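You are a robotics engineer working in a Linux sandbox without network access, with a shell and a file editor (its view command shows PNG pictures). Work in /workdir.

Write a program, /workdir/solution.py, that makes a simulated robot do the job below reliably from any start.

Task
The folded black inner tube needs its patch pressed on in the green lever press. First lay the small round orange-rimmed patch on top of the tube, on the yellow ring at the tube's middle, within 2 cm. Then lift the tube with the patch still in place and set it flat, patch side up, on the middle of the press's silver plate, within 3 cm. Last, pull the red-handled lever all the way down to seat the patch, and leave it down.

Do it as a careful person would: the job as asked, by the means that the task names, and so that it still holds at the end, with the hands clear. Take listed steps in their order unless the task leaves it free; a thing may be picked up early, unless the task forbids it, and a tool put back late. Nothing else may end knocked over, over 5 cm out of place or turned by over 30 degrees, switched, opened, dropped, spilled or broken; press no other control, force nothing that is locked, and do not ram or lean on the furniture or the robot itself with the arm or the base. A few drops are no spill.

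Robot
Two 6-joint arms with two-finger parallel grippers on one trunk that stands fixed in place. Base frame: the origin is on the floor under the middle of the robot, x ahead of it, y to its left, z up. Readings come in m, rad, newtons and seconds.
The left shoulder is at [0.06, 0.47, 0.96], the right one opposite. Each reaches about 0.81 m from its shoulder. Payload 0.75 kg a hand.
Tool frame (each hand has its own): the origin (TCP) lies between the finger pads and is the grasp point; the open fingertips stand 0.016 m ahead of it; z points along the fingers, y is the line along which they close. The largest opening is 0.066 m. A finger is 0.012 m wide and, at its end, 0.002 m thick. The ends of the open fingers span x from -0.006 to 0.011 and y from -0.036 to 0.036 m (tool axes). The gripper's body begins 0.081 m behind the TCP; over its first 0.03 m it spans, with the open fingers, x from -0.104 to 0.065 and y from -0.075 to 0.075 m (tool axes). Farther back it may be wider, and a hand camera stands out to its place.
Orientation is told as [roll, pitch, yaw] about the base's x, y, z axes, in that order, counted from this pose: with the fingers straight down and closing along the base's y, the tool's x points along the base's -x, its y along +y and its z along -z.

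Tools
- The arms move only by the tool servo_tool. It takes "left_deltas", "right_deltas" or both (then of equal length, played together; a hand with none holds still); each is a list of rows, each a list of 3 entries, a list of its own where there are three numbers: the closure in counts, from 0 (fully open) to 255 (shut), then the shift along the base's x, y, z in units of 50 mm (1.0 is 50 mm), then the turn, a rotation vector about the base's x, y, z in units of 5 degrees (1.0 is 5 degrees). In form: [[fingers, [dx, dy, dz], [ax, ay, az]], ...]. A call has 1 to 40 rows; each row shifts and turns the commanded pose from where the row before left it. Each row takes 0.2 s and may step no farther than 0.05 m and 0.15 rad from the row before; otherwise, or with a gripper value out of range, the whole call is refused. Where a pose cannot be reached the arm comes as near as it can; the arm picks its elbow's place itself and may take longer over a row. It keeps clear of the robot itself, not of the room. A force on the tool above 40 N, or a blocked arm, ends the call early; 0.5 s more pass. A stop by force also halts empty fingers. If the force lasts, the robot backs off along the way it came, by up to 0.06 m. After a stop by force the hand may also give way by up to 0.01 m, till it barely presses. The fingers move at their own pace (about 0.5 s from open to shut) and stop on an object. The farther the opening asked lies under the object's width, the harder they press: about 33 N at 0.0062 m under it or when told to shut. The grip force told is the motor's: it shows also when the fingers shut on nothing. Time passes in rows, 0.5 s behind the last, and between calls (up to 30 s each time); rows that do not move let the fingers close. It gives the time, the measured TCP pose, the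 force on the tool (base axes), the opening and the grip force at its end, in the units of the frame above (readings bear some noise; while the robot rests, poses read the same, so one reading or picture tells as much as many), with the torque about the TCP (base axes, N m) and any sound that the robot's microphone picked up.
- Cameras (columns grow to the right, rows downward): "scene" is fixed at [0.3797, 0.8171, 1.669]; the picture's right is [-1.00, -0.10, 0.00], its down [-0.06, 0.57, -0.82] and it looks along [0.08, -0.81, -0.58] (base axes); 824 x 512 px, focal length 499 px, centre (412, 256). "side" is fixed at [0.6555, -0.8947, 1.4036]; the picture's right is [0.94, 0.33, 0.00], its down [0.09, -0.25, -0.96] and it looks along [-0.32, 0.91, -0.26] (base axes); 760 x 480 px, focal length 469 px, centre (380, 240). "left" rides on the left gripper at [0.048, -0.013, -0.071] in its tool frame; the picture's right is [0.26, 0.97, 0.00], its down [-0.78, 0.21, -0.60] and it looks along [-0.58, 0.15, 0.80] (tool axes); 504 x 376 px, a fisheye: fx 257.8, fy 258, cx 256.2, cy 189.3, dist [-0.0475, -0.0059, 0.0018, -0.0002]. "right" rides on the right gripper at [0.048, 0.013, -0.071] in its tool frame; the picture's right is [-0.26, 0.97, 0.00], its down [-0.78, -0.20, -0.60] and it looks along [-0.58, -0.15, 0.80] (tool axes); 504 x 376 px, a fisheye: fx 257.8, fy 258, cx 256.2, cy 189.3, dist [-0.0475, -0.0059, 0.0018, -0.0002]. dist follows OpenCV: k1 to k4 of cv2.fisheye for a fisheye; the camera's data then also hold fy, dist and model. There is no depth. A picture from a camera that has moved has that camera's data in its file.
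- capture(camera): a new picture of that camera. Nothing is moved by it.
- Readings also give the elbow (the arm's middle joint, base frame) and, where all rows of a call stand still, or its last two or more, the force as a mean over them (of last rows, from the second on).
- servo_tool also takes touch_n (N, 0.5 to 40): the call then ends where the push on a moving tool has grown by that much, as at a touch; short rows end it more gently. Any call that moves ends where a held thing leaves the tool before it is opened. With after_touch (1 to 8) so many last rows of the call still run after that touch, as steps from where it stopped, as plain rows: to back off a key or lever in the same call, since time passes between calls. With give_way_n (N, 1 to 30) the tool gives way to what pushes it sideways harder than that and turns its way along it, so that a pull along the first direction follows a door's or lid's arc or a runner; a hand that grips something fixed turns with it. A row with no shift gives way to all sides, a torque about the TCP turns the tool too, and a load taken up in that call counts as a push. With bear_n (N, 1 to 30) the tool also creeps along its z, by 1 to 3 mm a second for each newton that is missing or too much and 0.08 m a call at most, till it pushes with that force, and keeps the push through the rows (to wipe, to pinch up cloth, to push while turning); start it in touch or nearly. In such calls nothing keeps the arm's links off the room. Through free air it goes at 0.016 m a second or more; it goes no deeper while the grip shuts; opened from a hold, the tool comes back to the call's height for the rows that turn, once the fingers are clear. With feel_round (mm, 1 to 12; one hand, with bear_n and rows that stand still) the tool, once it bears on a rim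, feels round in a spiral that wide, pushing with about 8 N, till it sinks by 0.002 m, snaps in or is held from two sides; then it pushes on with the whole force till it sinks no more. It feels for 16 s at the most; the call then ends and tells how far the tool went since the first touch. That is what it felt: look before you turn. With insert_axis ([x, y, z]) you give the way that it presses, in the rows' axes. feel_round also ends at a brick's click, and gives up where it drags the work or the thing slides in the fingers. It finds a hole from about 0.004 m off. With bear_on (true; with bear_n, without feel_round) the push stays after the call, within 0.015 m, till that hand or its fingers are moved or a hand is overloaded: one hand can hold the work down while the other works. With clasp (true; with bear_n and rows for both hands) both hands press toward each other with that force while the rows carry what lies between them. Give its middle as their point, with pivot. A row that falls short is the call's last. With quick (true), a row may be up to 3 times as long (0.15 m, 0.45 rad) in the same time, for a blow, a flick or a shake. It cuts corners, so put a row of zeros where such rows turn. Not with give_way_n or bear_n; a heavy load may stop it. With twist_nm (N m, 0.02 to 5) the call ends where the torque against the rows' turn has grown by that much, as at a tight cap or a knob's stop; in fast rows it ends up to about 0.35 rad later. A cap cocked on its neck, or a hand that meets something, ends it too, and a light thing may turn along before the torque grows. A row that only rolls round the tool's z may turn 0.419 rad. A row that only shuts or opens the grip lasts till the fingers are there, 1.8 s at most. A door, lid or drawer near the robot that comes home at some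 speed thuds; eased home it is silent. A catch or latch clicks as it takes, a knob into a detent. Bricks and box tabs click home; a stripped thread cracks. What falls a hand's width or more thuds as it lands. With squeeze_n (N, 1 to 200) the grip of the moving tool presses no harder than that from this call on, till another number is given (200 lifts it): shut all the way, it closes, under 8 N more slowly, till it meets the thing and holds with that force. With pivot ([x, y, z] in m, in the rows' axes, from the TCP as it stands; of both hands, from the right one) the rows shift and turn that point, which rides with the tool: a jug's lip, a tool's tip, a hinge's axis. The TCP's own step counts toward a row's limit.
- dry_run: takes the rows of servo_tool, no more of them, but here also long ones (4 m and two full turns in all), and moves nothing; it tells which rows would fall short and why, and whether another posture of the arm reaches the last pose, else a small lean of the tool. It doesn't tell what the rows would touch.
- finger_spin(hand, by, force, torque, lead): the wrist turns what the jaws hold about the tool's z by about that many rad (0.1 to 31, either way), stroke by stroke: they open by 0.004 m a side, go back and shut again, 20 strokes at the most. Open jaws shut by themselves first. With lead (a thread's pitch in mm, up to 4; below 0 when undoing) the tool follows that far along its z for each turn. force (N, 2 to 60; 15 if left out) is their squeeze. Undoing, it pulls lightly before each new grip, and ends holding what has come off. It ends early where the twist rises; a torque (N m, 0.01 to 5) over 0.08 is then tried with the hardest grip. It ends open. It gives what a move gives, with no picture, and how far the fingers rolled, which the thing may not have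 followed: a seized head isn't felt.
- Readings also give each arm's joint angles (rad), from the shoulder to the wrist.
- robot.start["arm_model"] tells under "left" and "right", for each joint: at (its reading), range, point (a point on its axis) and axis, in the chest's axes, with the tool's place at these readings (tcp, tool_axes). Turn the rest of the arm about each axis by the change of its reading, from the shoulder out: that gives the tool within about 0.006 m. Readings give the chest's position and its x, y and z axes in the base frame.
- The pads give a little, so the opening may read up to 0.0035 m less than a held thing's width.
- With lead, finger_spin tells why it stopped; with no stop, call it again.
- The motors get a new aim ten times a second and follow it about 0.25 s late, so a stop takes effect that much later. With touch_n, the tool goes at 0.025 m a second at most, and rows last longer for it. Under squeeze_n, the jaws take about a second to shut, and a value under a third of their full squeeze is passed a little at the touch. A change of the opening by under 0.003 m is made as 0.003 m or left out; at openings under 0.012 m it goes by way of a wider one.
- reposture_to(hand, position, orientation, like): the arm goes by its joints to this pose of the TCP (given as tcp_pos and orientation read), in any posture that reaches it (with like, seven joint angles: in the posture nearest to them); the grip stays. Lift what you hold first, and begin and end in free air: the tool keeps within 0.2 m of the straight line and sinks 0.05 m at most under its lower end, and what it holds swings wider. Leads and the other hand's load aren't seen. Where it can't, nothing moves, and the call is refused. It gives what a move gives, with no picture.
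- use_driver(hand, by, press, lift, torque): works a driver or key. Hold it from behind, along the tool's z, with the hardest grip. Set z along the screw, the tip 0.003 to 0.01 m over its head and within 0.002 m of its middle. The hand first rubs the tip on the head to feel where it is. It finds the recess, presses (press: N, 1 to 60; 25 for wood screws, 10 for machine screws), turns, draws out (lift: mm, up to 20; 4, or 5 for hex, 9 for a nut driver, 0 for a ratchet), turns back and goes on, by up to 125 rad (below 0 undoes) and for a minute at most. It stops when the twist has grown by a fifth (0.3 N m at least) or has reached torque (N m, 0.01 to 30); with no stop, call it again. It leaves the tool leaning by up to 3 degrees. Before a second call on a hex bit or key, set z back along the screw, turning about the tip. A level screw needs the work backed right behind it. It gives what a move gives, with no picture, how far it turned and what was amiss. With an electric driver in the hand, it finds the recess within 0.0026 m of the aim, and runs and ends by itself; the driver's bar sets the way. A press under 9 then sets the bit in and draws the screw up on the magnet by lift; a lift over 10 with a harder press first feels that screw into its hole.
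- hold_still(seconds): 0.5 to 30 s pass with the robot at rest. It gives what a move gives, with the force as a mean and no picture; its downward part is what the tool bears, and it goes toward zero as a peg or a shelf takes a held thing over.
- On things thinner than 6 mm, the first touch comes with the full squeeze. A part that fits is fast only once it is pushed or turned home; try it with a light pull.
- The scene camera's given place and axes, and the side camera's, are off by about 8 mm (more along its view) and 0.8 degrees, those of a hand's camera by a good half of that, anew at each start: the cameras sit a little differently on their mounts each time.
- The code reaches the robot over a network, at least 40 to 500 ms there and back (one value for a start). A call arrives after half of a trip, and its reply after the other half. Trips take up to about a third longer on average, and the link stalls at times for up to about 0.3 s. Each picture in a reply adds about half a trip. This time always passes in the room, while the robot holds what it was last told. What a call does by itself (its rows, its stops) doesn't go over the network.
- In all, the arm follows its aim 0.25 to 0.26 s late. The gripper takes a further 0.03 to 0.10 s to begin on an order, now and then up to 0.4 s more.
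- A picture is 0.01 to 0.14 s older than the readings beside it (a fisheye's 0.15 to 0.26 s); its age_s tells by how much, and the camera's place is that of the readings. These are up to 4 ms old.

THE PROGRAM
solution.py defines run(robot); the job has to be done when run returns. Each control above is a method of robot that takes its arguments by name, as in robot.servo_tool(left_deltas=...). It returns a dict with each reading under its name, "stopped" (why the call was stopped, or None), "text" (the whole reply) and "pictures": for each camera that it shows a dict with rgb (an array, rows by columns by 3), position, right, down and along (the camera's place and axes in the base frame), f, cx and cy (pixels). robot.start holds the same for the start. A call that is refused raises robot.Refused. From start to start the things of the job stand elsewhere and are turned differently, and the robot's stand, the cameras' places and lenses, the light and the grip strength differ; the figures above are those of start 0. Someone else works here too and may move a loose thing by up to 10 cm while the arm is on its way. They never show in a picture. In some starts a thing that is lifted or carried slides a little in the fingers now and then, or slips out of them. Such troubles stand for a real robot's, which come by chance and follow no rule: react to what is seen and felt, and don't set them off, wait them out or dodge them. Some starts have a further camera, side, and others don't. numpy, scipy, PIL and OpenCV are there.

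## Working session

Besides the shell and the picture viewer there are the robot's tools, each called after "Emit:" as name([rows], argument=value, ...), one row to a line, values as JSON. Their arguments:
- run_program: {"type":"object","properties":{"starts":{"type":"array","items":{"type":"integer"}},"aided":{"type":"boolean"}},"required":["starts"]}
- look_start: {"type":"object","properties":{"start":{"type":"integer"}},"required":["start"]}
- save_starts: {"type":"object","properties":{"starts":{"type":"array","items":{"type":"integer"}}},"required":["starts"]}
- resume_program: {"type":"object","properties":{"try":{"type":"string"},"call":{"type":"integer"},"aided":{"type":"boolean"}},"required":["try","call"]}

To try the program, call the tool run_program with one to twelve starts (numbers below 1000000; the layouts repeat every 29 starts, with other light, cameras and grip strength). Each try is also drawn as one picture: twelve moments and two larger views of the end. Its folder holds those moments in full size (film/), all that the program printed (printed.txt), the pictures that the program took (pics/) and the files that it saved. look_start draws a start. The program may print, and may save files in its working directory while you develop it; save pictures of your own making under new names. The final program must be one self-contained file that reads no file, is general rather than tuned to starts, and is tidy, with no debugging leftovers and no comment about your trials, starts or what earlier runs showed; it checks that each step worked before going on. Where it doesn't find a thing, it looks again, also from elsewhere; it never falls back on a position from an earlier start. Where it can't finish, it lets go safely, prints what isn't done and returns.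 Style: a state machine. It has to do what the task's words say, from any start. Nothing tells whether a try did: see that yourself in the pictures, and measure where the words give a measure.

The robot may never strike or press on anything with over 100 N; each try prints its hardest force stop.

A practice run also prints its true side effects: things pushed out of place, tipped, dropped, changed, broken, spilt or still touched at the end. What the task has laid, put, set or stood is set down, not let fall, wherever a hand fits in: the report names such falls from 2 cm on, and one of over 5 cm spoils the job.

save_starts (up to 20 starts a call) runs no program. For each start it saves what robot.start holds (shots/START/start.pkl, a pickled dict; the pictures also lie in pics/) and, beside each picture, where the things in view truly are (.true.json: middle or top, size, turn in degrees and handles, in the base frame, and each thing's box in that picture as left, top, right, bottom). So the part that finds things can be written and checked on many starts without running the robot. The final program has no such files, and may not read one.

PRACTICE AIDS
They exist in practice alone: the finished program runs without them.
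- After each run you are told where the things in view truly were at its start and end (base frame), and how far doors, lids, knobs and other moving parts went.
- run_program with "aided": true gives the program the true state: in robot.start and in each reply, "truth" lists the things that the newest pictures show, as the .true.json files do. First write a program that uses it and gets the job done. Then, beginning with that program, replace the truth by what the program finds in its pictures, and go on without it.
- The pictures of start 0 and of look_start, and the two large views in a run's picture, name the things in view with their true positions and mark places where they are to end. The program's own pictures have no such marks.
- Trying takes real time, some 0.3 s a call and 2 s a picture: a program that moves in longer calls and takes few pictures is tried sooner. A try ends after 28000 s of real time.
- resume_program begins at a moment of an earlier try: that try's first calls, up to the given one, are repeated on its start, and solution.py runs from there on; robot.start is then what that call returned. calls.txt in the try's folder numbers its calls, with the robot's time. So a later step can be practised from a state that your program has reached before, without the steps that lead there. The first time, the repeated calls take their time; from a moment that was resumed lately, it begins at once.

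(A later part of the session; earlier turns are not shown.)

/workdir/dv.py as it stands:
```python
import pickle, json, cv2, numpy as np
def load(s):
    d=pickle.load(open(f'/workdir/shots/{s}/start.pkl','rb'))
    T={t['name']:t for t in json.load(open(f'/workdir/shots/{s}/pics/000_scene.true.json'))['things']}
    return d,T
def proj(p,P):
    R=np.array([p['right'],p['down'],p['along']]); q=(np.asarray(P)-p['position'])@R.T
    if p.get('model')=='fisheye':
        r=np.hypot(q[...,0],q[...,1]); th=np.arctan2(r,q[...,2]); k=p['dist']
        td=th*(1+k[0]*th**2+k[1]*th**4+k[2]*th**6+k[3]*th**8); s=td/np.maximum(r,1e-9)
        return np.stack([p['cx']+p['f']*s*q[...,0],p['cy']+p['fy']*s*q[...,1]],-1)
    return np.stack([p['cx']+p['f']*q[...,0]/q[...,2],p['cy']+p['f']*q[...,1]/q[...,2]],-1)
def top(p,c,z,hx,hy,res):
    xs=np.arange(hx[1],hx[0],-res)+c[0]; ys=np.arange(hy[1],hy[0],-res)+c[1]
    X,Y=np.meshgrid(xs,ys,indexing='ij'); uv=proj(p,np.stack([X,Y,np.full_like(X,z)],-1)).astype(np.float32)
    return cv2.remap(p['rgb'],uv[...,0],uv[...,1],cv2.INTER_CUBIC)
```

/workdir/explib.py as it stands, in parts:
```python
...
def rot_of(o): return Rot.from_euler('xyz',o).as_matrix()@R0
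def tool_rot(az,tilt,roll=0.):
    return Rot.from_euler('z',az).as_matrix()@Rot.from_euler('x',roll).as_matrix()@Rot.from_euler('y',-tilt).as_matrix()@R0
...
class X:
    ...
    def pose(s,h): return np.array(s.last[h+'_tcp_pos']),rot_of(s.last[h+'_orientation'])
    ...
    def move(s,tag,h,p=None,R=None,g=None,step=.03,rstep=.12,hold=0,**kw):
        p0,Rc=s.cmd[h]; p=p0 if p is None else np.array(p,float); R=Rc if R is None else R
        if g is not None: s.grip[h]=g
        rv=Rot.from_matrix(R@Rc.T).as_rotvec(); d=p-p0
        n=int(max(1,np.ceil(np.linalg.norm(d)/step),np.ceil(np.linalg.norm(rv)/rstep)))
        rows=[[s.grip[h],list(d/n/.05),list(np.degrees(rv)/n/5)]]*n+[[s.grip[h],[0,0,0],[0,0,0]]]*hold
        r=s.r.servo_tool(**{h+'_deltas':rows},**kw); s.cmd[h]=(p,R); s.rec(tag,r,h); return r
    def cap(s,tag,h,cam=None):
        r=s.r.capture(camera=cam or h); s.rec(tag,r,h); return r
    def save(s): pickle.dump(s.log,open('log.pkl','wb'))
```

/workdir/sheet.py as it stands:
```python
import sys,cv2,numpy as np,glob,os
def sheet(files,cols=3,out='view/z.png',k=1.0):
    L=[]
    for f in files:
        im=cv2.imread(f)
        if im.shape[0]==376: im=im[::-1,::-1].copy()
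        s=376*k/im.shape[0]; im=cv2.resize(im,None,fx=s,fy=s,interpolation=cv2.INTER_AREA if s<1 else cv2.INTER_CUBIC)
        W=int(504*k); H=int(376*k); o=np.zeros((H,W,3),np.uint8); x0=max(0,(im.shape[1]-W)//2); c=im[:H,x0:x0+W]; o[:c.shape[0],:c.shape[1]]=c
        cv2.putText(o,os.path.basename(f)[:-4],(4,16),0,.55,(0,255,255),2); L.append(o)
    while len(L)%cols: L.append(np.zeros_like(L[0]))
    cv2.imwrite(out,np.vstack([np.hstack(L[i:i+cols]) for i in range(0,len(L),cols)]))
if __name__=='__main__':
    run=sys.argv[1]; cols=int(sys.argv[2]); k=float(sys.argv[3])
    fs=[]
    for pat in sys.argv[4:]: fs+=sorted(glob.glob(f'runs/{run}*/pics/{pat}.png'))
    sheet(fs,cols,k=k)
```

View /workdir/view/z.png

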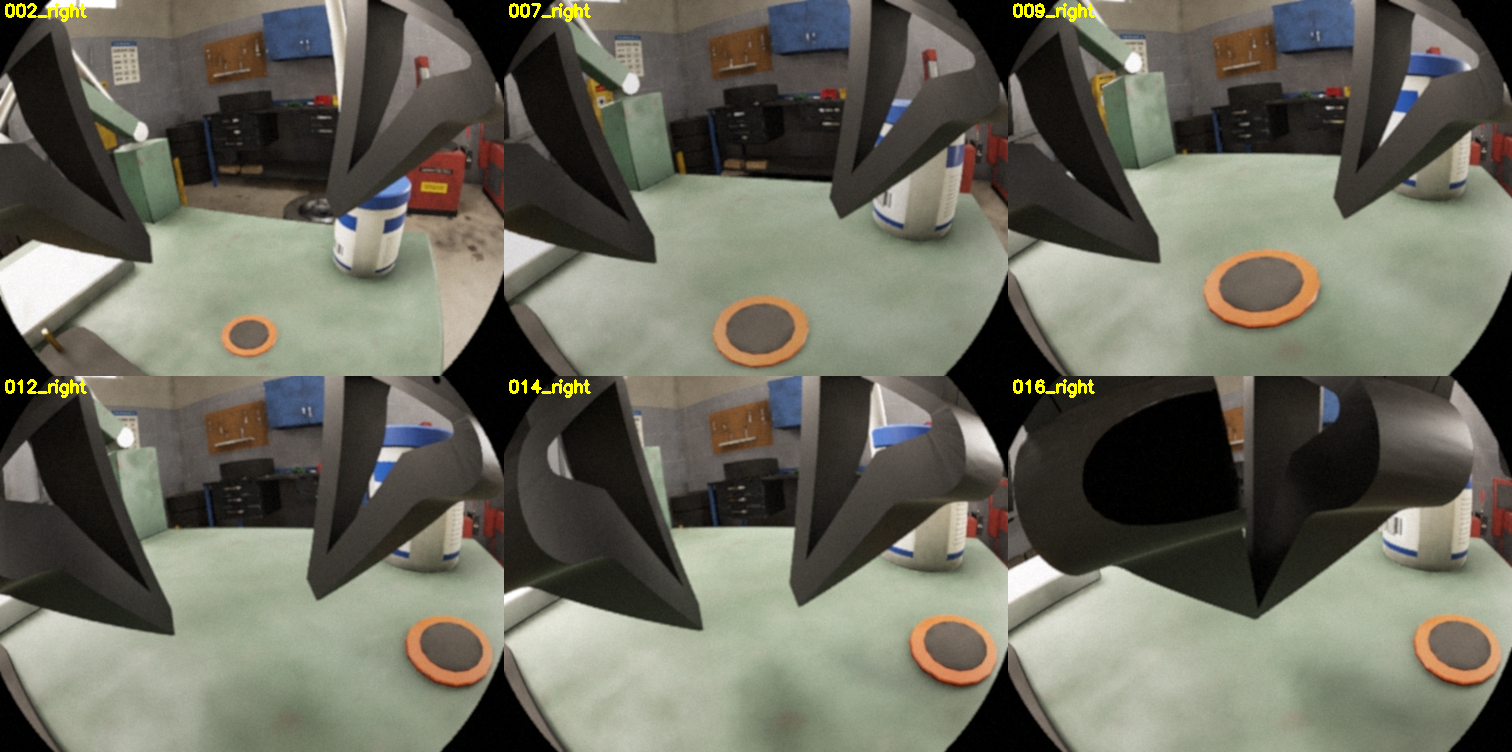

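```bash
cd /workdir; cat >> dv.py <<'E'
def rays(p,uv):
    uv=np.asarray(uv,float)
    x=(uv[...,0]-p['cx'])/p['f']; y=(uv[...,1]-p['cy'])/p.get('fy',p['f'])
    if p.get('model')=='fisheye':
        td=np.hypot(x,y); th=td.copy(); k=p['dist']
        for _ in range(8): th=td/(1+k[0]*th**2+k[1]*th**4+k[2]*th**6+k[3]*th**8)
        s=np.sin(th)/np.maximum(td,1e-9); q=np.stack([x*s,y*s,np.cos(th)],-1)
    else:
        q=np.stack([x,y,np.ones_like(x)],-1); q/=np.linalg.norm(q,axis=-1,keepdims=True)
    return q@np.array([p['right'],p['down'],p['along']])
E
cat > a1.py <<'E'
from dv import *
from explib import rot_of
from scipy.optimize import least_squares
from scipy.spatial.transform import Rotation as Rot
L=pickle.load(open('runs/003_start4/log.pkl','rb'))
last=None
for tag,r,c in L:
    if 'right_tcp_pos' in r: last=r
    if 'right' not in r.get('pictures',{}): continue
    p=r['pictures']['right']; im=p['rgb'].astype(np.float32)
    o=cv2.resize((im[...,0]-im[...,1])/(im.sum(-1)/3+10),None,fx=4,fy=4,interpolation=cv2.INTER_CUBIC)
    m=(o>0.17).astype(np.uint8)
    cs,hi=cv2.findContours(m,cv2.RETR_CCOMP,cv2.CHAIN_APPROX_NONE)
    cand=[(cv2.contourArea(cs[i]),i) for i in range(len(cs)) if hi[0,i,3]>=0]
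    i=max(cand)[1]; inner=(cs[i][:,0]+.5)/4-.5; outer=(cs[hi[0,i,3]][:,0]+.5)/4-.5
    di=rays(p,inner); do=rays(p,outer); C=p['position']
    def res(v):
        R=Rot.from_rotvec([v[3],v[4],0]).as_matrix(); n=R[:,2]; c=v[:3]
        out=[]
        for d,rad,dz in ((do,.022,0),(di,v[5],0.001)):
            t=((c+dz*n-C)@n)/(d@n); q=C+t[:,None]*d-c-dz*n; out.append((np.linalg.norm(q,axis=1)-rad)*1e3)
        return np.concatenate(out)
    T=[t['centre'] for t in r['truth'] if t['name']=='tube patch'][0]
    s=least_squares(res,list(T)+[0,0,.015],loss='soft_l1',f_scale=.3)
    print(tag,'seen',np.round(s.x[:3],4),'true',T,'tilt',np.round(np.degrees(s.x[3:5]),1),'r_in',round(s.x[5],4),'rms',np.round(np.sqrt(np.mean(s.fun**2)),2))
    R=rot_of(last['right_orientation']); tcp=np.array(last['right_tcp_pos'])
    print('   cam in tool',np.round(R.T@(C-tcp),4))
p=L[1][1]['pictures']['right']; last=L[0][1];R=rot_of(last['right_orientation']); tcp=np.array(last['right_tcp_pos'])
im=cv2.resize(L[7][1]['pictures']['right']['rgb'][80:220,120:400],None,fx=5,fy=5,interpolation=cv2.INTER_CUBIC)
im=(255*(im/255.)**.6).astype(np.uint8)
for y in (-.033,.033):
  for x in (-.006,-.003,0,.003,.006,.011):
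    for z in (0.016,0.008,0):
        uv=(proj(p,tcp+R@[x,y,z])-[120,80]+.5)*5
        cv2.circle(im,tuple(uv.astype(int)),3,(255,0,0) if x==0 else (0,0,255),-1)
cv2.imwrite('view/z.png',im[::-1,::-1,::-1])
E
python3 a1.py
```

```text
c1 seen [ 0.5926 -0.0524  0.8887] true [0.602, -0.054, 0.881] tilt [ 2.  -0.2] r_in 0.0136 rms 0.23
   cam in tool [ 0.0473  0.0132 -0.0707]
c2 seen [ 0.5924 -0.0539  0.8871] true [0.602, -0.054, 0.881] tilt [ 2.  -0.4] r_in 0.0145 rms 0.17
   cam in tool [ 0.0469  0.0134 -0.071 ]
c3 seen [ 0.5416 -0.0868  0.9661] true [0.612, -0.1, 0.881] tilt [ 24.4 -41.4] r_in 0.022 rms 0.04
   cam in tool [ 0.0479  0.0129 -0.0708]
c4 seen [ 0.606  -0.1346  0.8843] true [0.619, -0.132, 0.881] tilt [ 1.4 -0.6] r_in 0.0143 rms 0.19
   cam in tool [ 0.0478  0.0128 -0.0712]
c5 seen [ 0.6061 -0.1347  0.8843] true [0.619, -0.132, 0.881] tilt [ 1.5 -0.7] r_in 0.0143 rms 0.21
   cam in tool [ 0.0478  0.0128 -0.0712]
c6 seen [ 0.6063 -0.1348  0.8839] true [0.619, -0.132, 0.881] tilt [ 1.4 -0.6] r_in 0.0144 rms 0.21
   cam in tool [ 0.048   0.0125 -0.0711]
c7 seen [ 0.6062 -0.1347  0.8841] true [0.619, -0.132, 0.881] tilt [ 1.2 -0.7] r_in 0.0143 rms 0.2
   cam in tool [ 0.048   0.0126 -0.071 ]
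```

View /workdir/view/z.png

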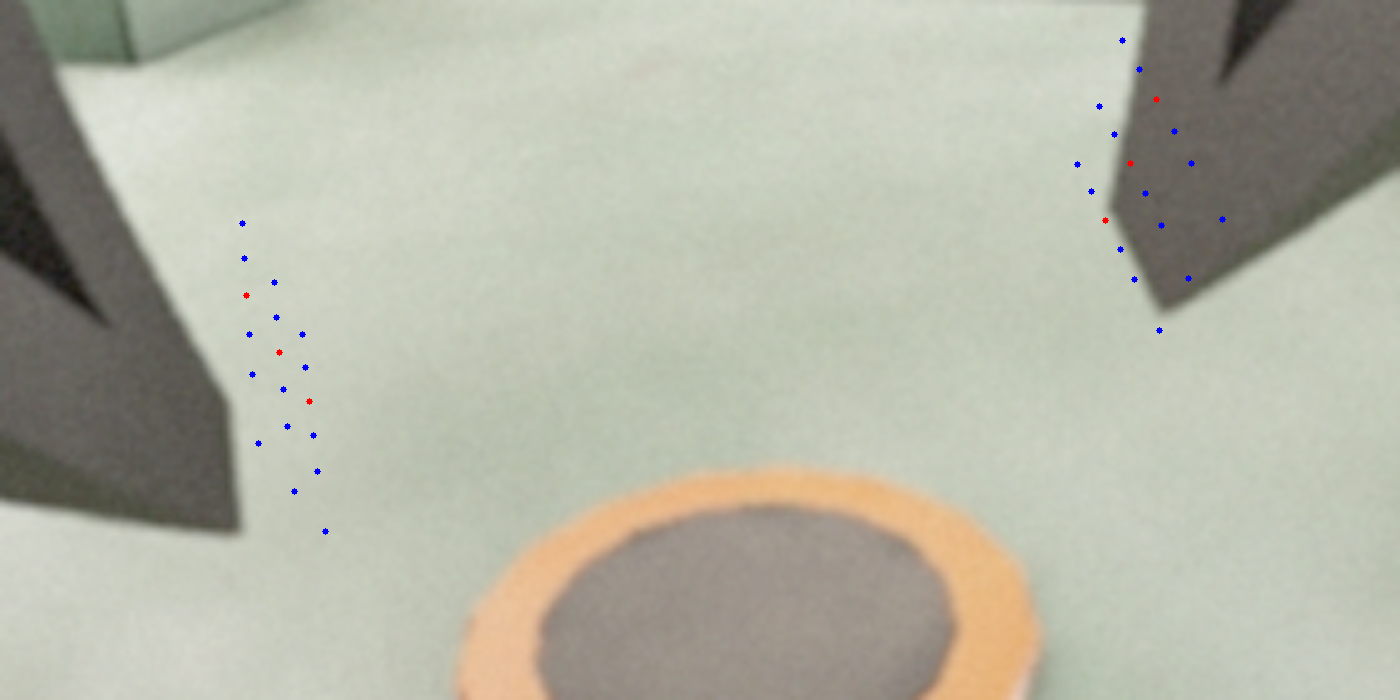

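```bash
cd /workdir; cat >> explib.py <<'E'
def tube_str(x):
    t=x.T['folded inner tube']; l=x.T['tube vulcaniser clamp lever']; p=x.T['tube patch']
    print('    tube',t['centre'],t['yaw'],t['tilt'],t['foot_top_z'],'patch',p['centre'],p['tilt'],'lever',l['now'])
def settle(x,tag,h,p,R=None,n=2,**kw):
    p=np.array(p,float); off=getattr(x,'off',np.array([0,0,.008]))
    for i in range(n):
        x.move(tag,h,p+off,R,**kw); off=off+p-x.pose(h)[0]
    x.off=off
E
cat > e2.py <<'E'
def run(robot):
    x=X(robot); h='left'
    def valve():
        t=x.T['folded inner tube']; a=np.radians(t['yaw']); return np.array([t['centre'][0]+.08*np.cos(a),t['centre'][1]+.08*np.sin(a),.89])
    az=np.radians(-25); R=tool_rot(az,np.radians(42)); f=np.array([np.cos(az),np.sin(az),0])
    V=valve()
    x.move('high',h,[.33,.2,1.08],R)
    settle(x,'high',h,V+[0,0,.12]-.06*f); x.cap('c1',h)
    settle(x,'mid',h,V+[0,0,.06]-.02*f); x.cap('c2',h); tube_str(x)
    V=valve()
    settle(x,'low',h,V+[0,0,.025]); x.cap('c3',h); tube_str(x)
    x.move('shut',h,g=255); x.cap('c4',h); tube_str(x)
    p=x.cmd[h][0]
    x.move('lift',h,p+[0,0,.05],step=.01); x.cap('c5',h); x.cap('s',h,'scene'); tube_str(x)
    for i in range(2):
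        robot.hold_still(seconds=4); x.cap('c5',h); tube_str(x)
    x.move('down',h,p,step=.01); x.move('open',h,g=0); x.move('up',h,p+[0,0,.08]-.08*f); x.cap('c6',h); tube_str(x)
    L=x.T['tube vulcaniser clamp lever']; H=np.array(L['handles'][0]); O=np.array(L['pivot'])
    R=tool_rot(np.radians(-10),np.radians(80))
    x.move('back',h,[H[0]-.17,H[1]-.03,1.05]); x.move('pre',h,H-.12*R[:,2],R); x.cap('c7',h)
    settle(x,'at',h,H); x.cap('c8',h); x.move('shut',h,g=255); x.cap('c9',h); tube_str(x)
    p0=x.cmd[h][0]
    for a in (8,16,24,32,37,41,44):
        Q=Rot.from_euler('y',-np.radians(a)).as_matrix()
        r=x.move('arc%d'%a,h,O+Q@(p0-O),step=.015); x.cap('s',h); tube_str(x)
        if r['stopped']: break
    x.move('open',h,g=0); x.move('away',h,x.cmd[h][0]-.08*R[:,2]); robot.hold_still(seconds=2); x.cap('s',h,'scene'); tube_str(x)
    x.save()
E
cat explib.py e2.py > solution.py
```

```text
(no output)
```

Emit:
run_program(starts=[13], aided=true)

```text
start 13: the program ran to its end; ended at 58 s after 49 calls; force stops 0; side effects: none; picture: runs/004_start13/film.png
truly, at the start (base frame, m): tube patch middle [0.589, -0.068, 0.881], turned -149.0 degrees; folded inner tube middle [0.486, 0.061, 0.897], turned 90.0 degrees; vulcaniser plate top [0.59, 0.3, 0.9], turned -90.0 degrees; tube vulcaniser clamp lever middle [0.659, 0.3, 1.116], turned to 0.0 degrees (shut 0.0, open 40.0); tube vulcaniser switch middle [0.436, 0.42, 0.83], turned to 0.0 degrees (shut 0.0, open 90.0)
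truly, at the end (base frame, m): tube patch middle [0.589, -0.068, 0.881], turned -149.0 degrees; folded inner tube middle [0.477, 0.103, 0.897], turned 95.0 degrees; vulcaniser plate top [0.59, 0.3, 0.9], turned -90.0 degrees; tube vulcaniser clamp lever middle [0.631, 0.3, 1.003], turned to 40.0 degrees (shut 0.0, open 40.0); tube vulcaniser switch middle [0.436, 0.42, 0.83], turned to 0.0 degrees (shut 0.0, open 90.0)
truly, parts that move: tube vulcaniser clamp lever turns from 0 (shut) to 40 (open) degrees: 0 at the start, 0 to 40 on the way, 40 at the end; tube vulcaniser switch turns from 0 (shut) to 90 (open) degrees: 0 at the start, 0 to 0 on the way, 0 at the end
6 0.0  []
pre t 35.4 pos [0.4838 0.322  1.2882] err [  0.2   1.5 -22.6] rot [ 1.1  2.3 -0. ] F [-9.4, 3.4, -8.3] w 0.066 0.0  []
at t 37.5 pos [0.6038 0.2984 1.2705] err [ -1.5   0.8 -24. ] rot [1.  2.3 0. ] F [-14.0, 5.3, -8.5] w 0.066 0.1  []
at t 38.4 pos [0.601  0.2996 1.2916] err [ -0.5   0.4 -22.4] rot [ 0.9  1.9 -0.1] F [-15.5, 5.7, -11.1] w 0.066 0.0  []
shut t 39.9 pos [0.6022 0.3031 1.2925] err [  0.7   3.9 -21.5] rot [1.2 1.9 0.4] F [-12.8, 5.6, -2.9] w 0.0283 33.2  []
    tube [0.477, 0.103, 0.897] 95.0 0 [0.88, 0.915] patch [0.589, -0.068, 0.881] 0 lever -0.0
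arc8 t 41.8 pos [0.5679 0.3055 1.2652] err [  5.4   6.3 -18.3] rot [3.7 0.8 0.2] F [14.5, -4.8, 12.4] w 0.0283 33.1  []
    tube [0.477, 0.103, 0.897] 95.0 0 [0.88, 0.915] patch [0.589, -0.068, 0.881] 0 lever 7.8
arc16 t 43.8 pos [0.5345 0.3074 1.23  ] err [  6.4   8.2 -17.9] rot [5.8 0.4 0.3] F [16.5, -3.4, 11.4] w 0.0288 32.8  []
    tube [0.477, 0.103, 0.897] 95.0 0 [0.88, 0.915] patch [0.589, -0.068, 0.881] 0 lever 16.5
arc24 t 45.7 pos [0.5066 0.3101 1.1909] err [  7.5  10.9 -16.9] rot [6.9 0.3 0.5] F [20.0, -2.3, 8.6] w 0.0304 33.3  []
    tube [0.477, 0.103, 0.897] 95.0 0 [0.88, 0.915] patch [0.589, -0.068, 0.881] 0 lever 24.6
arc32 t 47.6 pos [0.4834 0.31   1.1454] err [  7.5  10.8 -18.7] rot [4.7 0.9 1.3] F [22.2, -4.0, 6.6] w 0.032 32.7  []
    tube [0.477, 0.103, 0.897] 95.0 0 [0.88, 0.915] patch [0.589, -0.068, 0.881] 0 lever 32.6
arc37 t 49.3 pos [0.4697 0.3074 1.1115] err [  5.2   8.2 -23.8] rot [2.7 2.2 1.1] F [17.8, -2.6, 0.2] w 0.0306 33.0  []
    tube [0.477, 0.103, 0.897] 95.0 0 [0.88, 0.915] patch [0.589, -0.068, 0.881] 0 lever 38.3
arc41 t 50.7 pos [0.4558 0.3024 1.0836] err [ -1.5   3.2 -28.1] rot [0.6 3.2 0.3] F [-4.1, 4.6, -2.4] w 0.0 24.7  []
    tube [0.477, 0.103, 0.897] 95.0 0 [0.88, 0.915] patch [0.589, -0.068, 0.881] 0 lever 40.0
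arc44 t 52.1 pos [0.4557 0.3023 1.0836] err [  2.7   3.1 -10. ] rot [0.3 3.1 0.3] F [-1.0, 1.0, 3.7] w 0.0 24.9 stopped in row 1 (left hand): the held thing left the tool; the commanded pose is now the measured one []
    tube [0.477, 0.103, 0.897] 95.0 0 [0.88, 0.915] patch [0.589, -0.068, 0.881] 0 lever 40.0
open t 53.8 pos [0.4555 0.3031 1.0824] err [  2.5   3.9 -11.2] rot [0.6 3.5 0.6] F [-0.4, -1.1, -2.5] w 0.066 0.1  []
away t 55.2 pos [0.3822 0.3153 1.0972] err [  6.8   2.4 -10.3] rot [0.8 3.3 0.4] F [10.8, -5.2, 2.2] w 0.066 0.0  []
    tube [0.477, 0.103, 0.897] 95.0 0 [0.88, 0.915] patch [0.589, -0.068, 0.881] 0 lever 40.0
```

```bash
cd /workdir; head -32 runs/004_start13/printed.txt | cut -c1-220; ls runs/004_start13/pics/*.png | xargs -n1 basename | tr '\n' ' '; python3 - <<'E'
import glob
from sheet import sheet
fs=sorted(glob.glob('runs/004_start13/pics/*_left.png'))[1:]
sheet([fs[i] for i in (0,1,2,3,4,6,8,10,12,13,14,15)],4,k=.8)
E
```

```text
high t 2.7 pos [0.3296 0.2026 1.0833] err [-0.4  2.6  3.3] rot [-0.1 -0.1  0.1] F [0.5, -0.2, 6.2] w 0.066 0.0  []
high t 4.4 pos [0.4273 0.169  1.0139] err [-4.3  2.6 -4.1] rot [ 0.7  0.2 -0.2] F [-9.3, 8.5, -2.4] w 0.066 0.0  []
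high t 5.3 pos [0.432  0.1663 1.0097] err [-3.9  2.6 -4.4] rot [ 0.6  0.3 -0.2] F [-10.5, 8.7, -1.4] w 0.066 0.1  []
mid t 7.0 pos [0.4672 0.1499 0.9499] err [-4.6  3.  -4.5] rot [ 0.7  0.4 -0.2] F [-9.5, 8.6, 1.2] w 0.066 0.1  []
mid t 7.9 pos [0.469  0.1491 0.9498] err [-3.5  2.7 -4.7] rot [ 0.6  0.2 -0.2] F [-10.3, 8.9, 1.0] w 0.066 0.0  []
    tube [0.486, 0.061, 0.897] 90.0 0 [0.88, 0.915] patch [0.589, -0.068, 0.881] 0 lever 0.0
low t 9.4 pos [0.4835 0.1422 0.9154] err [-6.   3.9 -4.3] rot [ 0.7  0.3 -0.1] F [-9.9, 8.4, 2.3] w 0.066 0.0  []
low t 10.4 pos [0.4867 0.1395 0.9148] err [-5.3  2.4 -4.5] rot [ 0.5  0.2 -0.2] F [-10.7, 9.2, 0.6] w 0.066 0.0  []
    tube [0.486, 0.061, 0.897] 90.0 0 [0.88, 0.915] patch [0.589, -0.068, 0.881] 0 lever 0.0
shut t 12.0 pos [0.4886 0.1406 0.9151] err [-3.4  3.5 -4.2] rot [ 0.6  0.1 -0.2] F [-6.3, 6.8, 1.9] w 0.006 33.3  []
    tube [0.483, 0.054, 0.898] 91.0 0 [0.88, 0.915] patch [0.589, -0.068, 0.881] 0 lever 0.0
lift t 15.0 pos [0.4889 0.1399 0.9449] err [ -3.1   2.8 -24.4] rot [ 1.8  1.7 -0.1] F [3.6, -1.9, 1.2] w 0.0 23.8 stopped in row 6 (left hand): the held thing left the tool; the commanded pose is now the measured one []
    tube [0.483, 0.057, 0.897] 90.0 0 [0.88, 0.915] patch [0.589, -0.068, 0.881] 0 lever 0.0
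    tube [0.483, 0.057, 0.897] 90.0 0 [0.88, 0.915] patch [0.589, -0.068, 0.881] 0 lever 0.0
    tube [0.483, 0.057, 0.897] 90.0 0 [0.88, 0.915] patch [0.589, -0.068, 0.881] 0 lever 0.0
down t 27.8 pos [0.4926 0.1353 0.9223] err [ 0.6 -1.8  3. ] rot [-0.2 -0.9 -0.3] F [0.2, -1.6, 16.6] w 0.0 24.4  []
open t 29.1 pos [0.4879 0.1274 0.9216] err [-4.1 -9.7  2.3] rot [-0.  -1.3 -2.1] F [-1.0, -3.9, 15.0] w 0.0651 0.1  []
up t 30.6 pos [0.4196 0.1727 0.9694] err [  0.1   1.8 -29.9] rot [2.2 1.8 0.1] F [10.5, -9.5, -2.1] w 0.066 0.0  []
    tube [0.477, 0.103, 0.897] 95.0 0 [0.88, 0.915] patch [0.589, -0.068, 0.881] 0 lever 0.0
back t 32.6 pos [0.4298 0.2703 1.0242] err [ -0.2   0.3 -25.8] rot [ 1.8  1.9 -0.3] F [10.6, -7.2, -0.5] w 0.066 0.0  []
pre t 35.4 pos [0.4838 0.322  1.2882] err [  0.2   1.5 -22.6] rot [ 1.1  2.3 -0. ] F [-9.4, 3.4, -8.3] w 0.066 0.0  []
at t 37.5 pos [0.6038 0.2984 1.2705] err [ -1.5   0.8 -24. ] rot [1.  2.3 0. ] F [-14.0, 5.3, -8.5] w 0.066 0.1  []
at t 38.4 pos [0.601  0.2996 1.2916] err [ -0.5   0.4 -22.4] rot [ 0.9  1.9 -0.1] F [-15.5, 5.7, -11.1] w 0.066 0.0  []
shut t 39.9 pos [0.6022 0.3031 1.2925] err [  0.7   3.9 -21.5] rot [1.2 1.9 0.4] F [-12.8, 5.6, -2.9] w 0.0283 33.2  []
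    tube [0.477, 0.103, 0.897] 95.0 0 [0.88, 0.915] patch [0.589, -0.068, 0.881] 0 lever -0.0
arc8 t 41.8 pos [0.5679 0.3055 1.2652] err [  5.4   6.3 -18.3] rot [3.7 0.8 0.2] F [14.5, -4.8, 12.4] w 0.0283 33.1  []
    tube [0.477, 0.103, 0.897] 95.0 0 [0.88, 0.915] patch [0.589, -0.068, 0.881] 0 lever 7.8
arc16 t 43.8 pos [0.5345 0.3074 1.23  ] err [  6.4   8.2 -17.9] rot [5.8 0.4 0.3] F [16.5, -3.4, 11.4] w 0.0288 32.8  []
    tube [0.477, 0.103, 0.897] 95.0 0 [0.88, 0.915] patch [0.589, -0.068, 0.881] 0 lever 16.5
arc24 t 45.7 pos [0.5066 0.3101 1.1909] err [  7.5  10.9 -16.9] rot [6.9 0.3 0.5] F [20.0, -2.3, 8.6] w 0.0304 33.3  []
    tube [0.477, 0.103, 0.897] 95.0 0 [0.88, 0.915] patch [0.589, -0.068, 0.881] 0 lever 24.6
arc32 t 47.6 pos [0.4834 0.31   1.1454] err [  7.5  10.8 -18.7] rot [4.7 0.9 1.3] F [22.2, -4.0, 6.6] w 0.032 32.7  []
000_left.png 000_right.png 000_scene.png 000_side.png 005_left.png 008_left.png 012_left.png 014_left.png 016_left.png 017_scene.png 019_left.png 022_left.png 027_left.png 031_left.png 035_left.png 037_left.png 039_left.png 042_left.png 044_left.png 046_left.png 049_left.png 051_left.png 053_left.png 058_scene.png 
```

View /workdir/view/z.png

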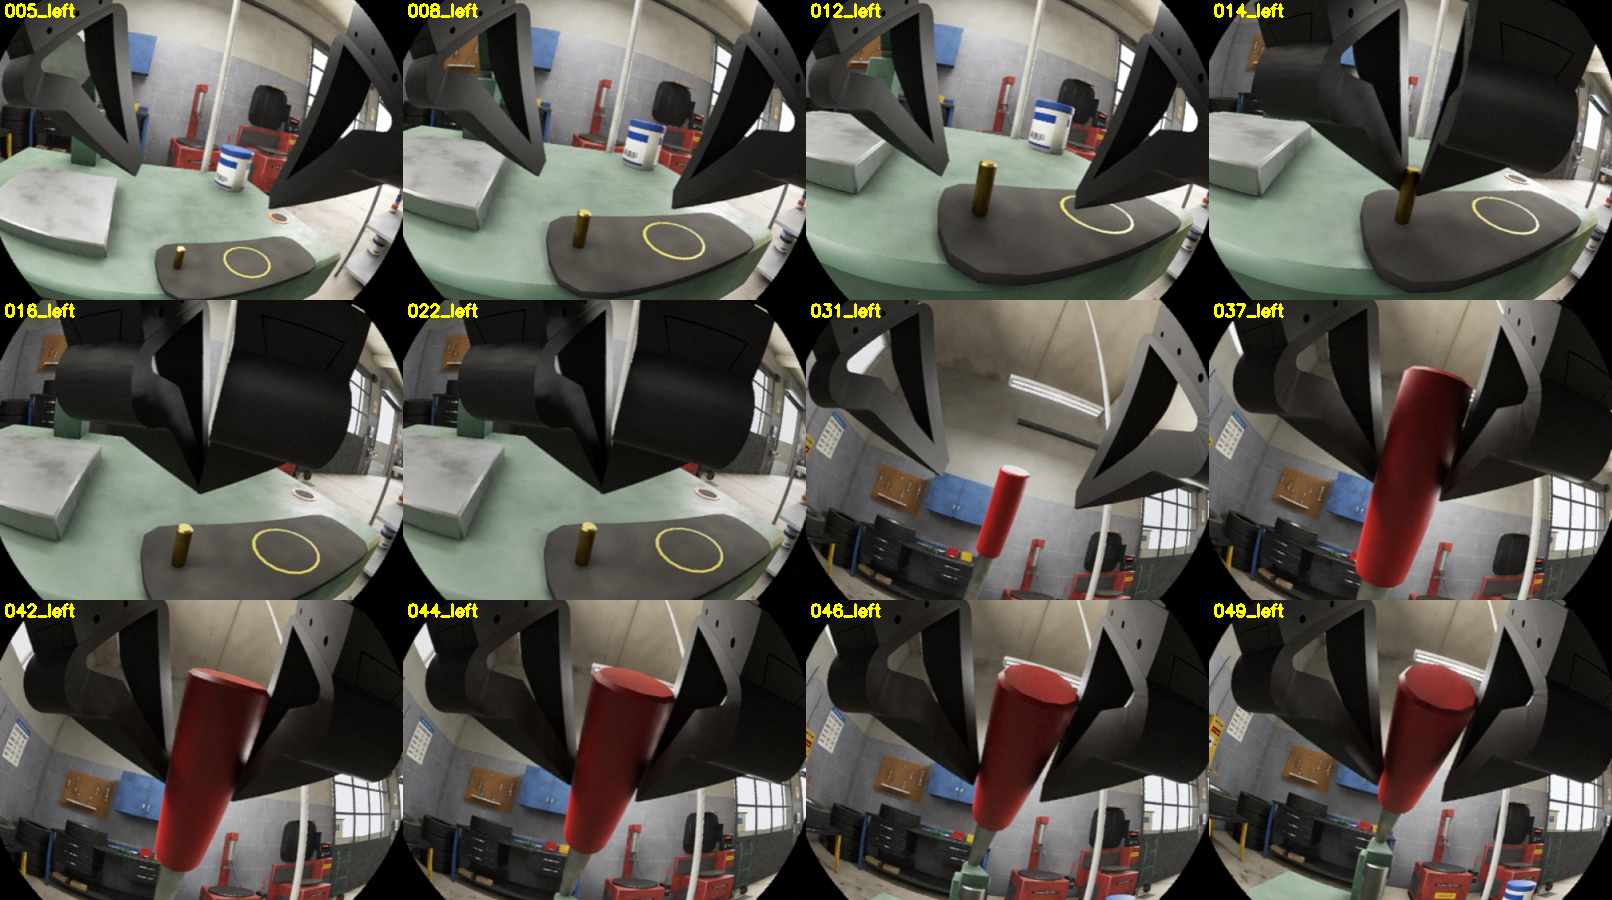

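```bash
cd /workdir; cat > a2.py <<'E'
from dv import *
from explib import rot_of
from scipy.optimize import least_squares
def tips(p,guess):
    g=cv2.GaussianBlur(p['rgb'].astype(np.float32).mean(-1),(0,0),.5); K=4
    out=[]
    for gu in guess:
        x0,y0=int(gu[0]-50),int(gu[1]-40); c=g[y0:y0+100,x0:x0+100]
        c=cv2.resize(c,None,fx=K,fy=K,interpolation=cv2.INTER_CUBIC)
        lo,hi=np.percentile(c,12),np.percentile(c,70)
        m=(c<(lo+hi)/2).astype(np.uint8)
        cs,_=cv2.findContours(m,cv2.RETR_EXTERNAL,cv2.CHAIN_APPROX_NONE)
        k=max(cs,key=cv2.contourArea)[:,0]
        ap=cv2.approxPolyDP(k,1.0*K,True)[:,0]
        P=(k+.5)/K-.5+[x0,y0]; A=(ap+.5)/K-.5+[x0,y0]
        inside=[i for i in range(len(ap)) if ap[i].min()>2 and ap[i].max()<100*K-3]
        if len(inside)<2: return None
        ib=min(inside,key=lambda i:A[i][1]); n=len(A)
        nb=[(ib-1)%n,(ib+1)%n]; ia=min(nb,key=lambda i:np.linalg.norm(A[i]-A[ib])); il=[i for i in nb if i!=ia][0]; iu=(2*ia-ib)%n
        def line(a,b):
            d=(b-a); L=np.linalg.norm(d); d=d/L; s=(P-a)@d; e=(P-a)@[-d[1],d[0]]
            q=P[(s>3)&(s<min(L-3,35))&(abs(e)<1.6)]
            if len(q)<8: raise ValueError
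            m=q.mean(0); v=np.linalg.svd(q-m)[2][0]; return m,v*np.sign(v@d)
        def X(l1,l2):
            t=np.linalg.solve(np.c_[l1[1],-l2[1]],l2[0]-l1[0]); return l1[0]+t[0]*l1[1]
        try: le,ll,lu=line(A[ib],A[ia]),line(A[ib],A[il]),line(A[ia],A[iu])
        except ValueError: return None
        B=X(le,ll); Aa=X(le,lu); out.append([B,Aa,B+35*ll[1],Aa+35*lu[1]])
    return np.array(out)
if __name__=='__main__':
    L=pickle.load(open('runs/003_start4/log.pkl','rb')); obs=[]
    for tag,r,c in L:
        if 'right_tcp_pos' in r: last=r
        if tag in('c3','c4','c5'):
            p=r['pictures']['right']; R=rot_of(last['right_orientation']); tcp=np.array(last['right_tcp_pos']); w=last['right_gripper_width']
            t=tips(p,[proj(p,tcp+R@[.009,s*w/2,.016]) for s in(-1,1)]); print(w,np.round(t[:,:2].reshape(-1),1))
            obs.append((w,rays(p,t)@R))
    C=np.array([.048,.013,-.071])
    for f,s in enumerate((-1,1)):
        for j in range(2):
            def res(v):
                o=[]
                for w,d in obs:
                    q=v+[0,s*w/2,0]-C; o+=list(np.cross(q/np.linalg.norm(q),d[f,j])*258)
                return o
            S=least_squares(res,[0,0,.016]); print(s,'BA'[j],np.round(S.x*1e3,2),np.round(np.abs(S.fun).max(),2))
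    for h in('left','right'):
        A=[]
        for st in range(40):
            d,T=load(st); p=d['pictures'][h]; R=rot_of(d[h+'_orientation']); tcp=np.array(d[h+'_tcp_pos']); C=R.T@(p['position']-tcp)
            t=tips(p,[proj(p,tcp+R@[.009,s*.033,.016]) for s in(-1,1)])
            if t is None: continue
            dd=rays(p,t)@R
            z=np.array([.016,.016,.002,.002])
            q=C+dd*((z-C[2])/dd[...,2])[...,None]
            if np.all(np.abs(np.linalg.norm(q[:,0]-q[:,1],axis=-1)-.009)<.003): A.append(q)
        A=np.array(A)*1e3; print(h,len(A)); print(np.round(np.median(A,0),1).tolist()); print(np.round(A.std(0)[:,0],1).tolist(), 'sep',np.round(np.percentile(A[:,1,0,1]-A[:,0,0,1],[0,25,50,75,100]),1),'dx',np.round(np.percentile(A[:,1,0,0]-A[:,0,0,0],[0,25,50,75,100]),1))
E
python3 a2.py
```

```text
Traceback (most recent call last):
  File "/workdir/a2.py", line 37, in <module>
    t=tips(p,[proj(p,tcp+R@[.009,s*w/2,.016]) for s in(-1,1)]); print(w,np.round(t[:,:2].reshape(-1),1))
                                                                                 ~^^^^^^
TypeError: 'NoneType' object is not subscriptable
```

```bash
cd /workdir; python3 - <<'E'
s=open('a2.py').read()
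s=s.replace("lo,hi=np.percentile(c,12),np.percentile(c,70)","hi=np.percentile(c,70); lo=np.percentile(c[c<.55*hi],75) if (c<.55*hi).any() else 0")
s=s.replace("mean(-1),(0,0),.5)","max(-1),(0,0),.5)")
s=s.replace("if tag in('c3','c4','c5'):","if tag in('c2','c4','c5'):")
s=s.replace("ap=cv2.approxPolyDP(k,1.0*K,True)[:,0]","ap=cv2.approxPolyDP(k,1.5*K,True)[:,0]")
open('a2.py','w').write(s)
E
python3 a2.py
```

```text
Traceback (most recent call last):
  File "/workdir/a2.py", line 37, in <module>
    t=tips(p,[proj(p,tcp+R@[.009,s*w/2,.016]) for s in(-1,1)]); print(w,np.round(t[:,:2].reshape(-1),1))
                                                                                 ~^^^^^^
TypeError: 'NoneType' object is not subscriptable
```

```bash
cd /workdir; python3 - <<'E'
s=open('a2.py').read()
i=s.index('def tips'); j=s.index("if __name__")
new='''
def samp(g,uv): 
    uv=np.asarray(uv,np.float32); return cv2.remap(g,uv[...,0].reshape(len(uv),-1),uv[...,1].reshape(len(uv),-1),cv2.INTER_LINEAR,borderMode=cv2.BORDER_REPLICATE).reshape(uv.shape[:-1])
M=np.array([[[1165,313],[1110,205],[1400,168],[1145,5]],[[240,533],[230,403],[0,498],[50,60]]],float)
M=np.array([120,80])+(np.array([1399,699])-M+.5)/5-.5
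def tips(p,guess,h='right'):
    g=cv2.GaussianBlur(p['rgb'].astype(np.float32).max(-1),(0,0),.6); out=[]
    for f in range(2):
        m=M[f].copy() if h=='right' else M[1-f]*[-1,1]
        m=m-m[0]+guess[f]; cen=m[2:].mean(0)
        def seg(a,b,n=14):
            d=(b-a); L=np.linalg.norm(d); d=d/L; nn=np.array([-d[1],d[0]]); nn*=np.sign(nn@(a-cen))
            return a+np.linspace(3,min(L-3,35),n)[:,None]*d,nn
        E=[seg(m[0],m[1]),seg(m[0],m[2]),seg(m[1],m[3])]
        P=np.vstack([e[0] for e in E]); N=np.vstack([np.tile(e[1],(len(e[0]),1)) for e in E])
        S=np.stack(np.meshgrid(np.arange(-30,31),np.arange(-30,31)),-1).reshape(-1,1,2)
        sc=np.log((samp(g,S+P+3*N)+15)/(samp(g,S+P-3*N)+15)).clip(-1,.7).mean(1); m=m+S[sc.argmax(),0]; cen=m[2:].mean(0)
        for it in range(3):
            ls=[]
            for a,b in((0,1),(0,2),(1,3)):
                P,n=seg(m[a],m[b]); t=np.arange(-5,5.01,.1); pr=samp(g,P[:,None]+t[:,None]*n); d=pr[:,20:]-pr[:,:-20]; q=P+t[10:-10][d.argmax(1)][:,None]*n
                l=cv2.fitLine(q.astype(np.float32),cv2.DIST_HUBER,.3,.01,.01).ravel(); ls.append((l[2:],l[:2]*np.sign(l[:2]@(m[b]-m[a]))))
            def X(l1,l2):
                t=np.linalg.solve(np.c_[l1[1],-l2[1]],l2[0]-l1[0]); return l1[0]+t[0]*l1[1]
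            B=X(ls[0],ls[1]);A=X(ls[0],ls[2]); m=np.array([B,A,B+38*ls[1][1],A+38*ls[2][1]])
        out.append(m)
    return np.array(out)
'''
s=s[:i]+new+s[j:]
s=s.replace("for s in(-1,1)])\n            if t","for s in(-1,1)],h)\n            if t")
open('a2.py','w').write(s)
E
python3 a2.py
```

```text
0.0659 [167.  155.6 179.3 180.7 350.7 111.6 353.4 138.5]
0.05 [186.2 149.9 196.8 172.6 328.5 115.2 332.2 142.6]
0.033 [208.7 143.4 218.3 168.7 303.9 120.1 308.9 148.1]
-1 B [15.    4.09  6.52] 0.52
-1 A [3.47 3.37 8.26] 2.23
1 B [14.97  3.84  7.23] 0.67
1 A [4.87 3.71 6.51] 0.57
left 31
[[[10.5, -33.5, 16.0], [0.2, -33.1, 16.0], [12.0, -42.9, 2.0], [-6.8, -35.2, 2.0]], [[10.1, 32.4, 16.0], [0.7, 32.3, 16.0], [12.4, 41.2, 2.0], [-7.3, 35.6, 2.0]]]
[[3.2, 3.7, 0.0], [3.3, 3.5, 0.0]] sep [58.9 63.6 65.2 68.5 72.3] dx [-2.  -0.7 -0.4 -0.2  1.5]
right 40
[[[8.9, -32.9, 16.0], [-1.3, -33.1, 16.0], [10.8, -42.0, 2.0], [-9.4, -36.5, 2.0]], [[9.5, 33.6, 16.0], [-1.2, 33.6, 16.0], [11.0, 43.1, 2.0], [-8.3, 35.7, 2.0]]]
[[3.6, 3.6, 0.0], [3.5, 4.0, 0.0]] sep [61.4 64.1 66.5 69.1 74. ] dx [-0.6  0.   0.3  0.4  1.3]
```

```bash
cd /workdir; cat > a3.py <<'E'
from dv import *
from scipy.optimize import least_squares
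from scipy.spatial.transform import Rotation as Rot
L=pickle.load(open('runs/004_start13/log.pkl','rb')); O=[]
for tag,r,c in L:
    if tag not in('c1','c2','c3'): continue
    p=r['pictures']['left']; im=p['rgb'].astype(np.float32); R,G,B=im.transpose(2,0,1)
    y=G-B-abs(R-G); m=(y>45).astype(np.uint8); n,lab,st,_=cv2.connectedComponentsWithStats(m)
    k=1+np.argmax(st[1:,2]*(st[1:,1]<150)); v,u=np.nonzero(lab==k); d=rays(p,np.c_[u,v]); C=p['position']
    def res(v):
        n=Rot.from_rotvec([v[3],v[4],0]).as_matrix()[:,2]; t=((v[:3]-C)@n)/(d@n); return (np.linalg.norm(C+t[:,None]*d-v[:3],axis=1)-.028)*1e3
    s=least_squares(res,[.486,.061,.89,0,0]); print(tag,np.round(s.x[:3],4),np.round(np.degrees(s.x[3:]),1),np.std(s.fun))
    Q=Rot.from_rotvec([s.x[3],s.x[4],0]).as_matrix(); res_=.0003
    Y,X=np.meshgrid(np.arange(.12,-.12,-res_),np.arange(.06,-.06,-res_))
    uv=proj(p,s.x[:3]+np.stack([X,Y,0*X],-1)@Q.T).astype(np.float32)
    o=cv2.remap(p['rgb'],uv[...,0],uv[...,1],cv2.INTER_CUBIC); o=(255*(o/255.)**.7).astype(np.uint8)
    for a in np.arange(-.11,.111,.01):
        for b in np.arange(-.05,.051,.01): cv2.circle(o,(int((.12-a)/res_),int((.06-b)/res_)),1,(255,0,0),-1)
    O.append(o)
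d,T=load(15); o=top(d['pictures']['scene'],np.array(T['folded inner tube']['centre'])+[.011,-.009,0],.89,(-.06,.06),(-.12,.12),.0003); O.append(o[:O[0].shape[0],:O[0].shape[1]])
cv2.imwrite('view/z.png',np.vstack([np.hstack(O[:2]),np.hstack(O[2:])])[...,::-1])
E
python3 a3.py
```

```text
c1 [0.4982 0.0663 0.8683] [2.1 1.4] 1.0435976454966012
c2 [0.3817 0.1466 0.9766] [-10.5  15. ] 1.3527038916080382e-14
c3 [0.3977 0.1378 0.9413] [-9.2 14.5] 1.6949530160110645e-14
```

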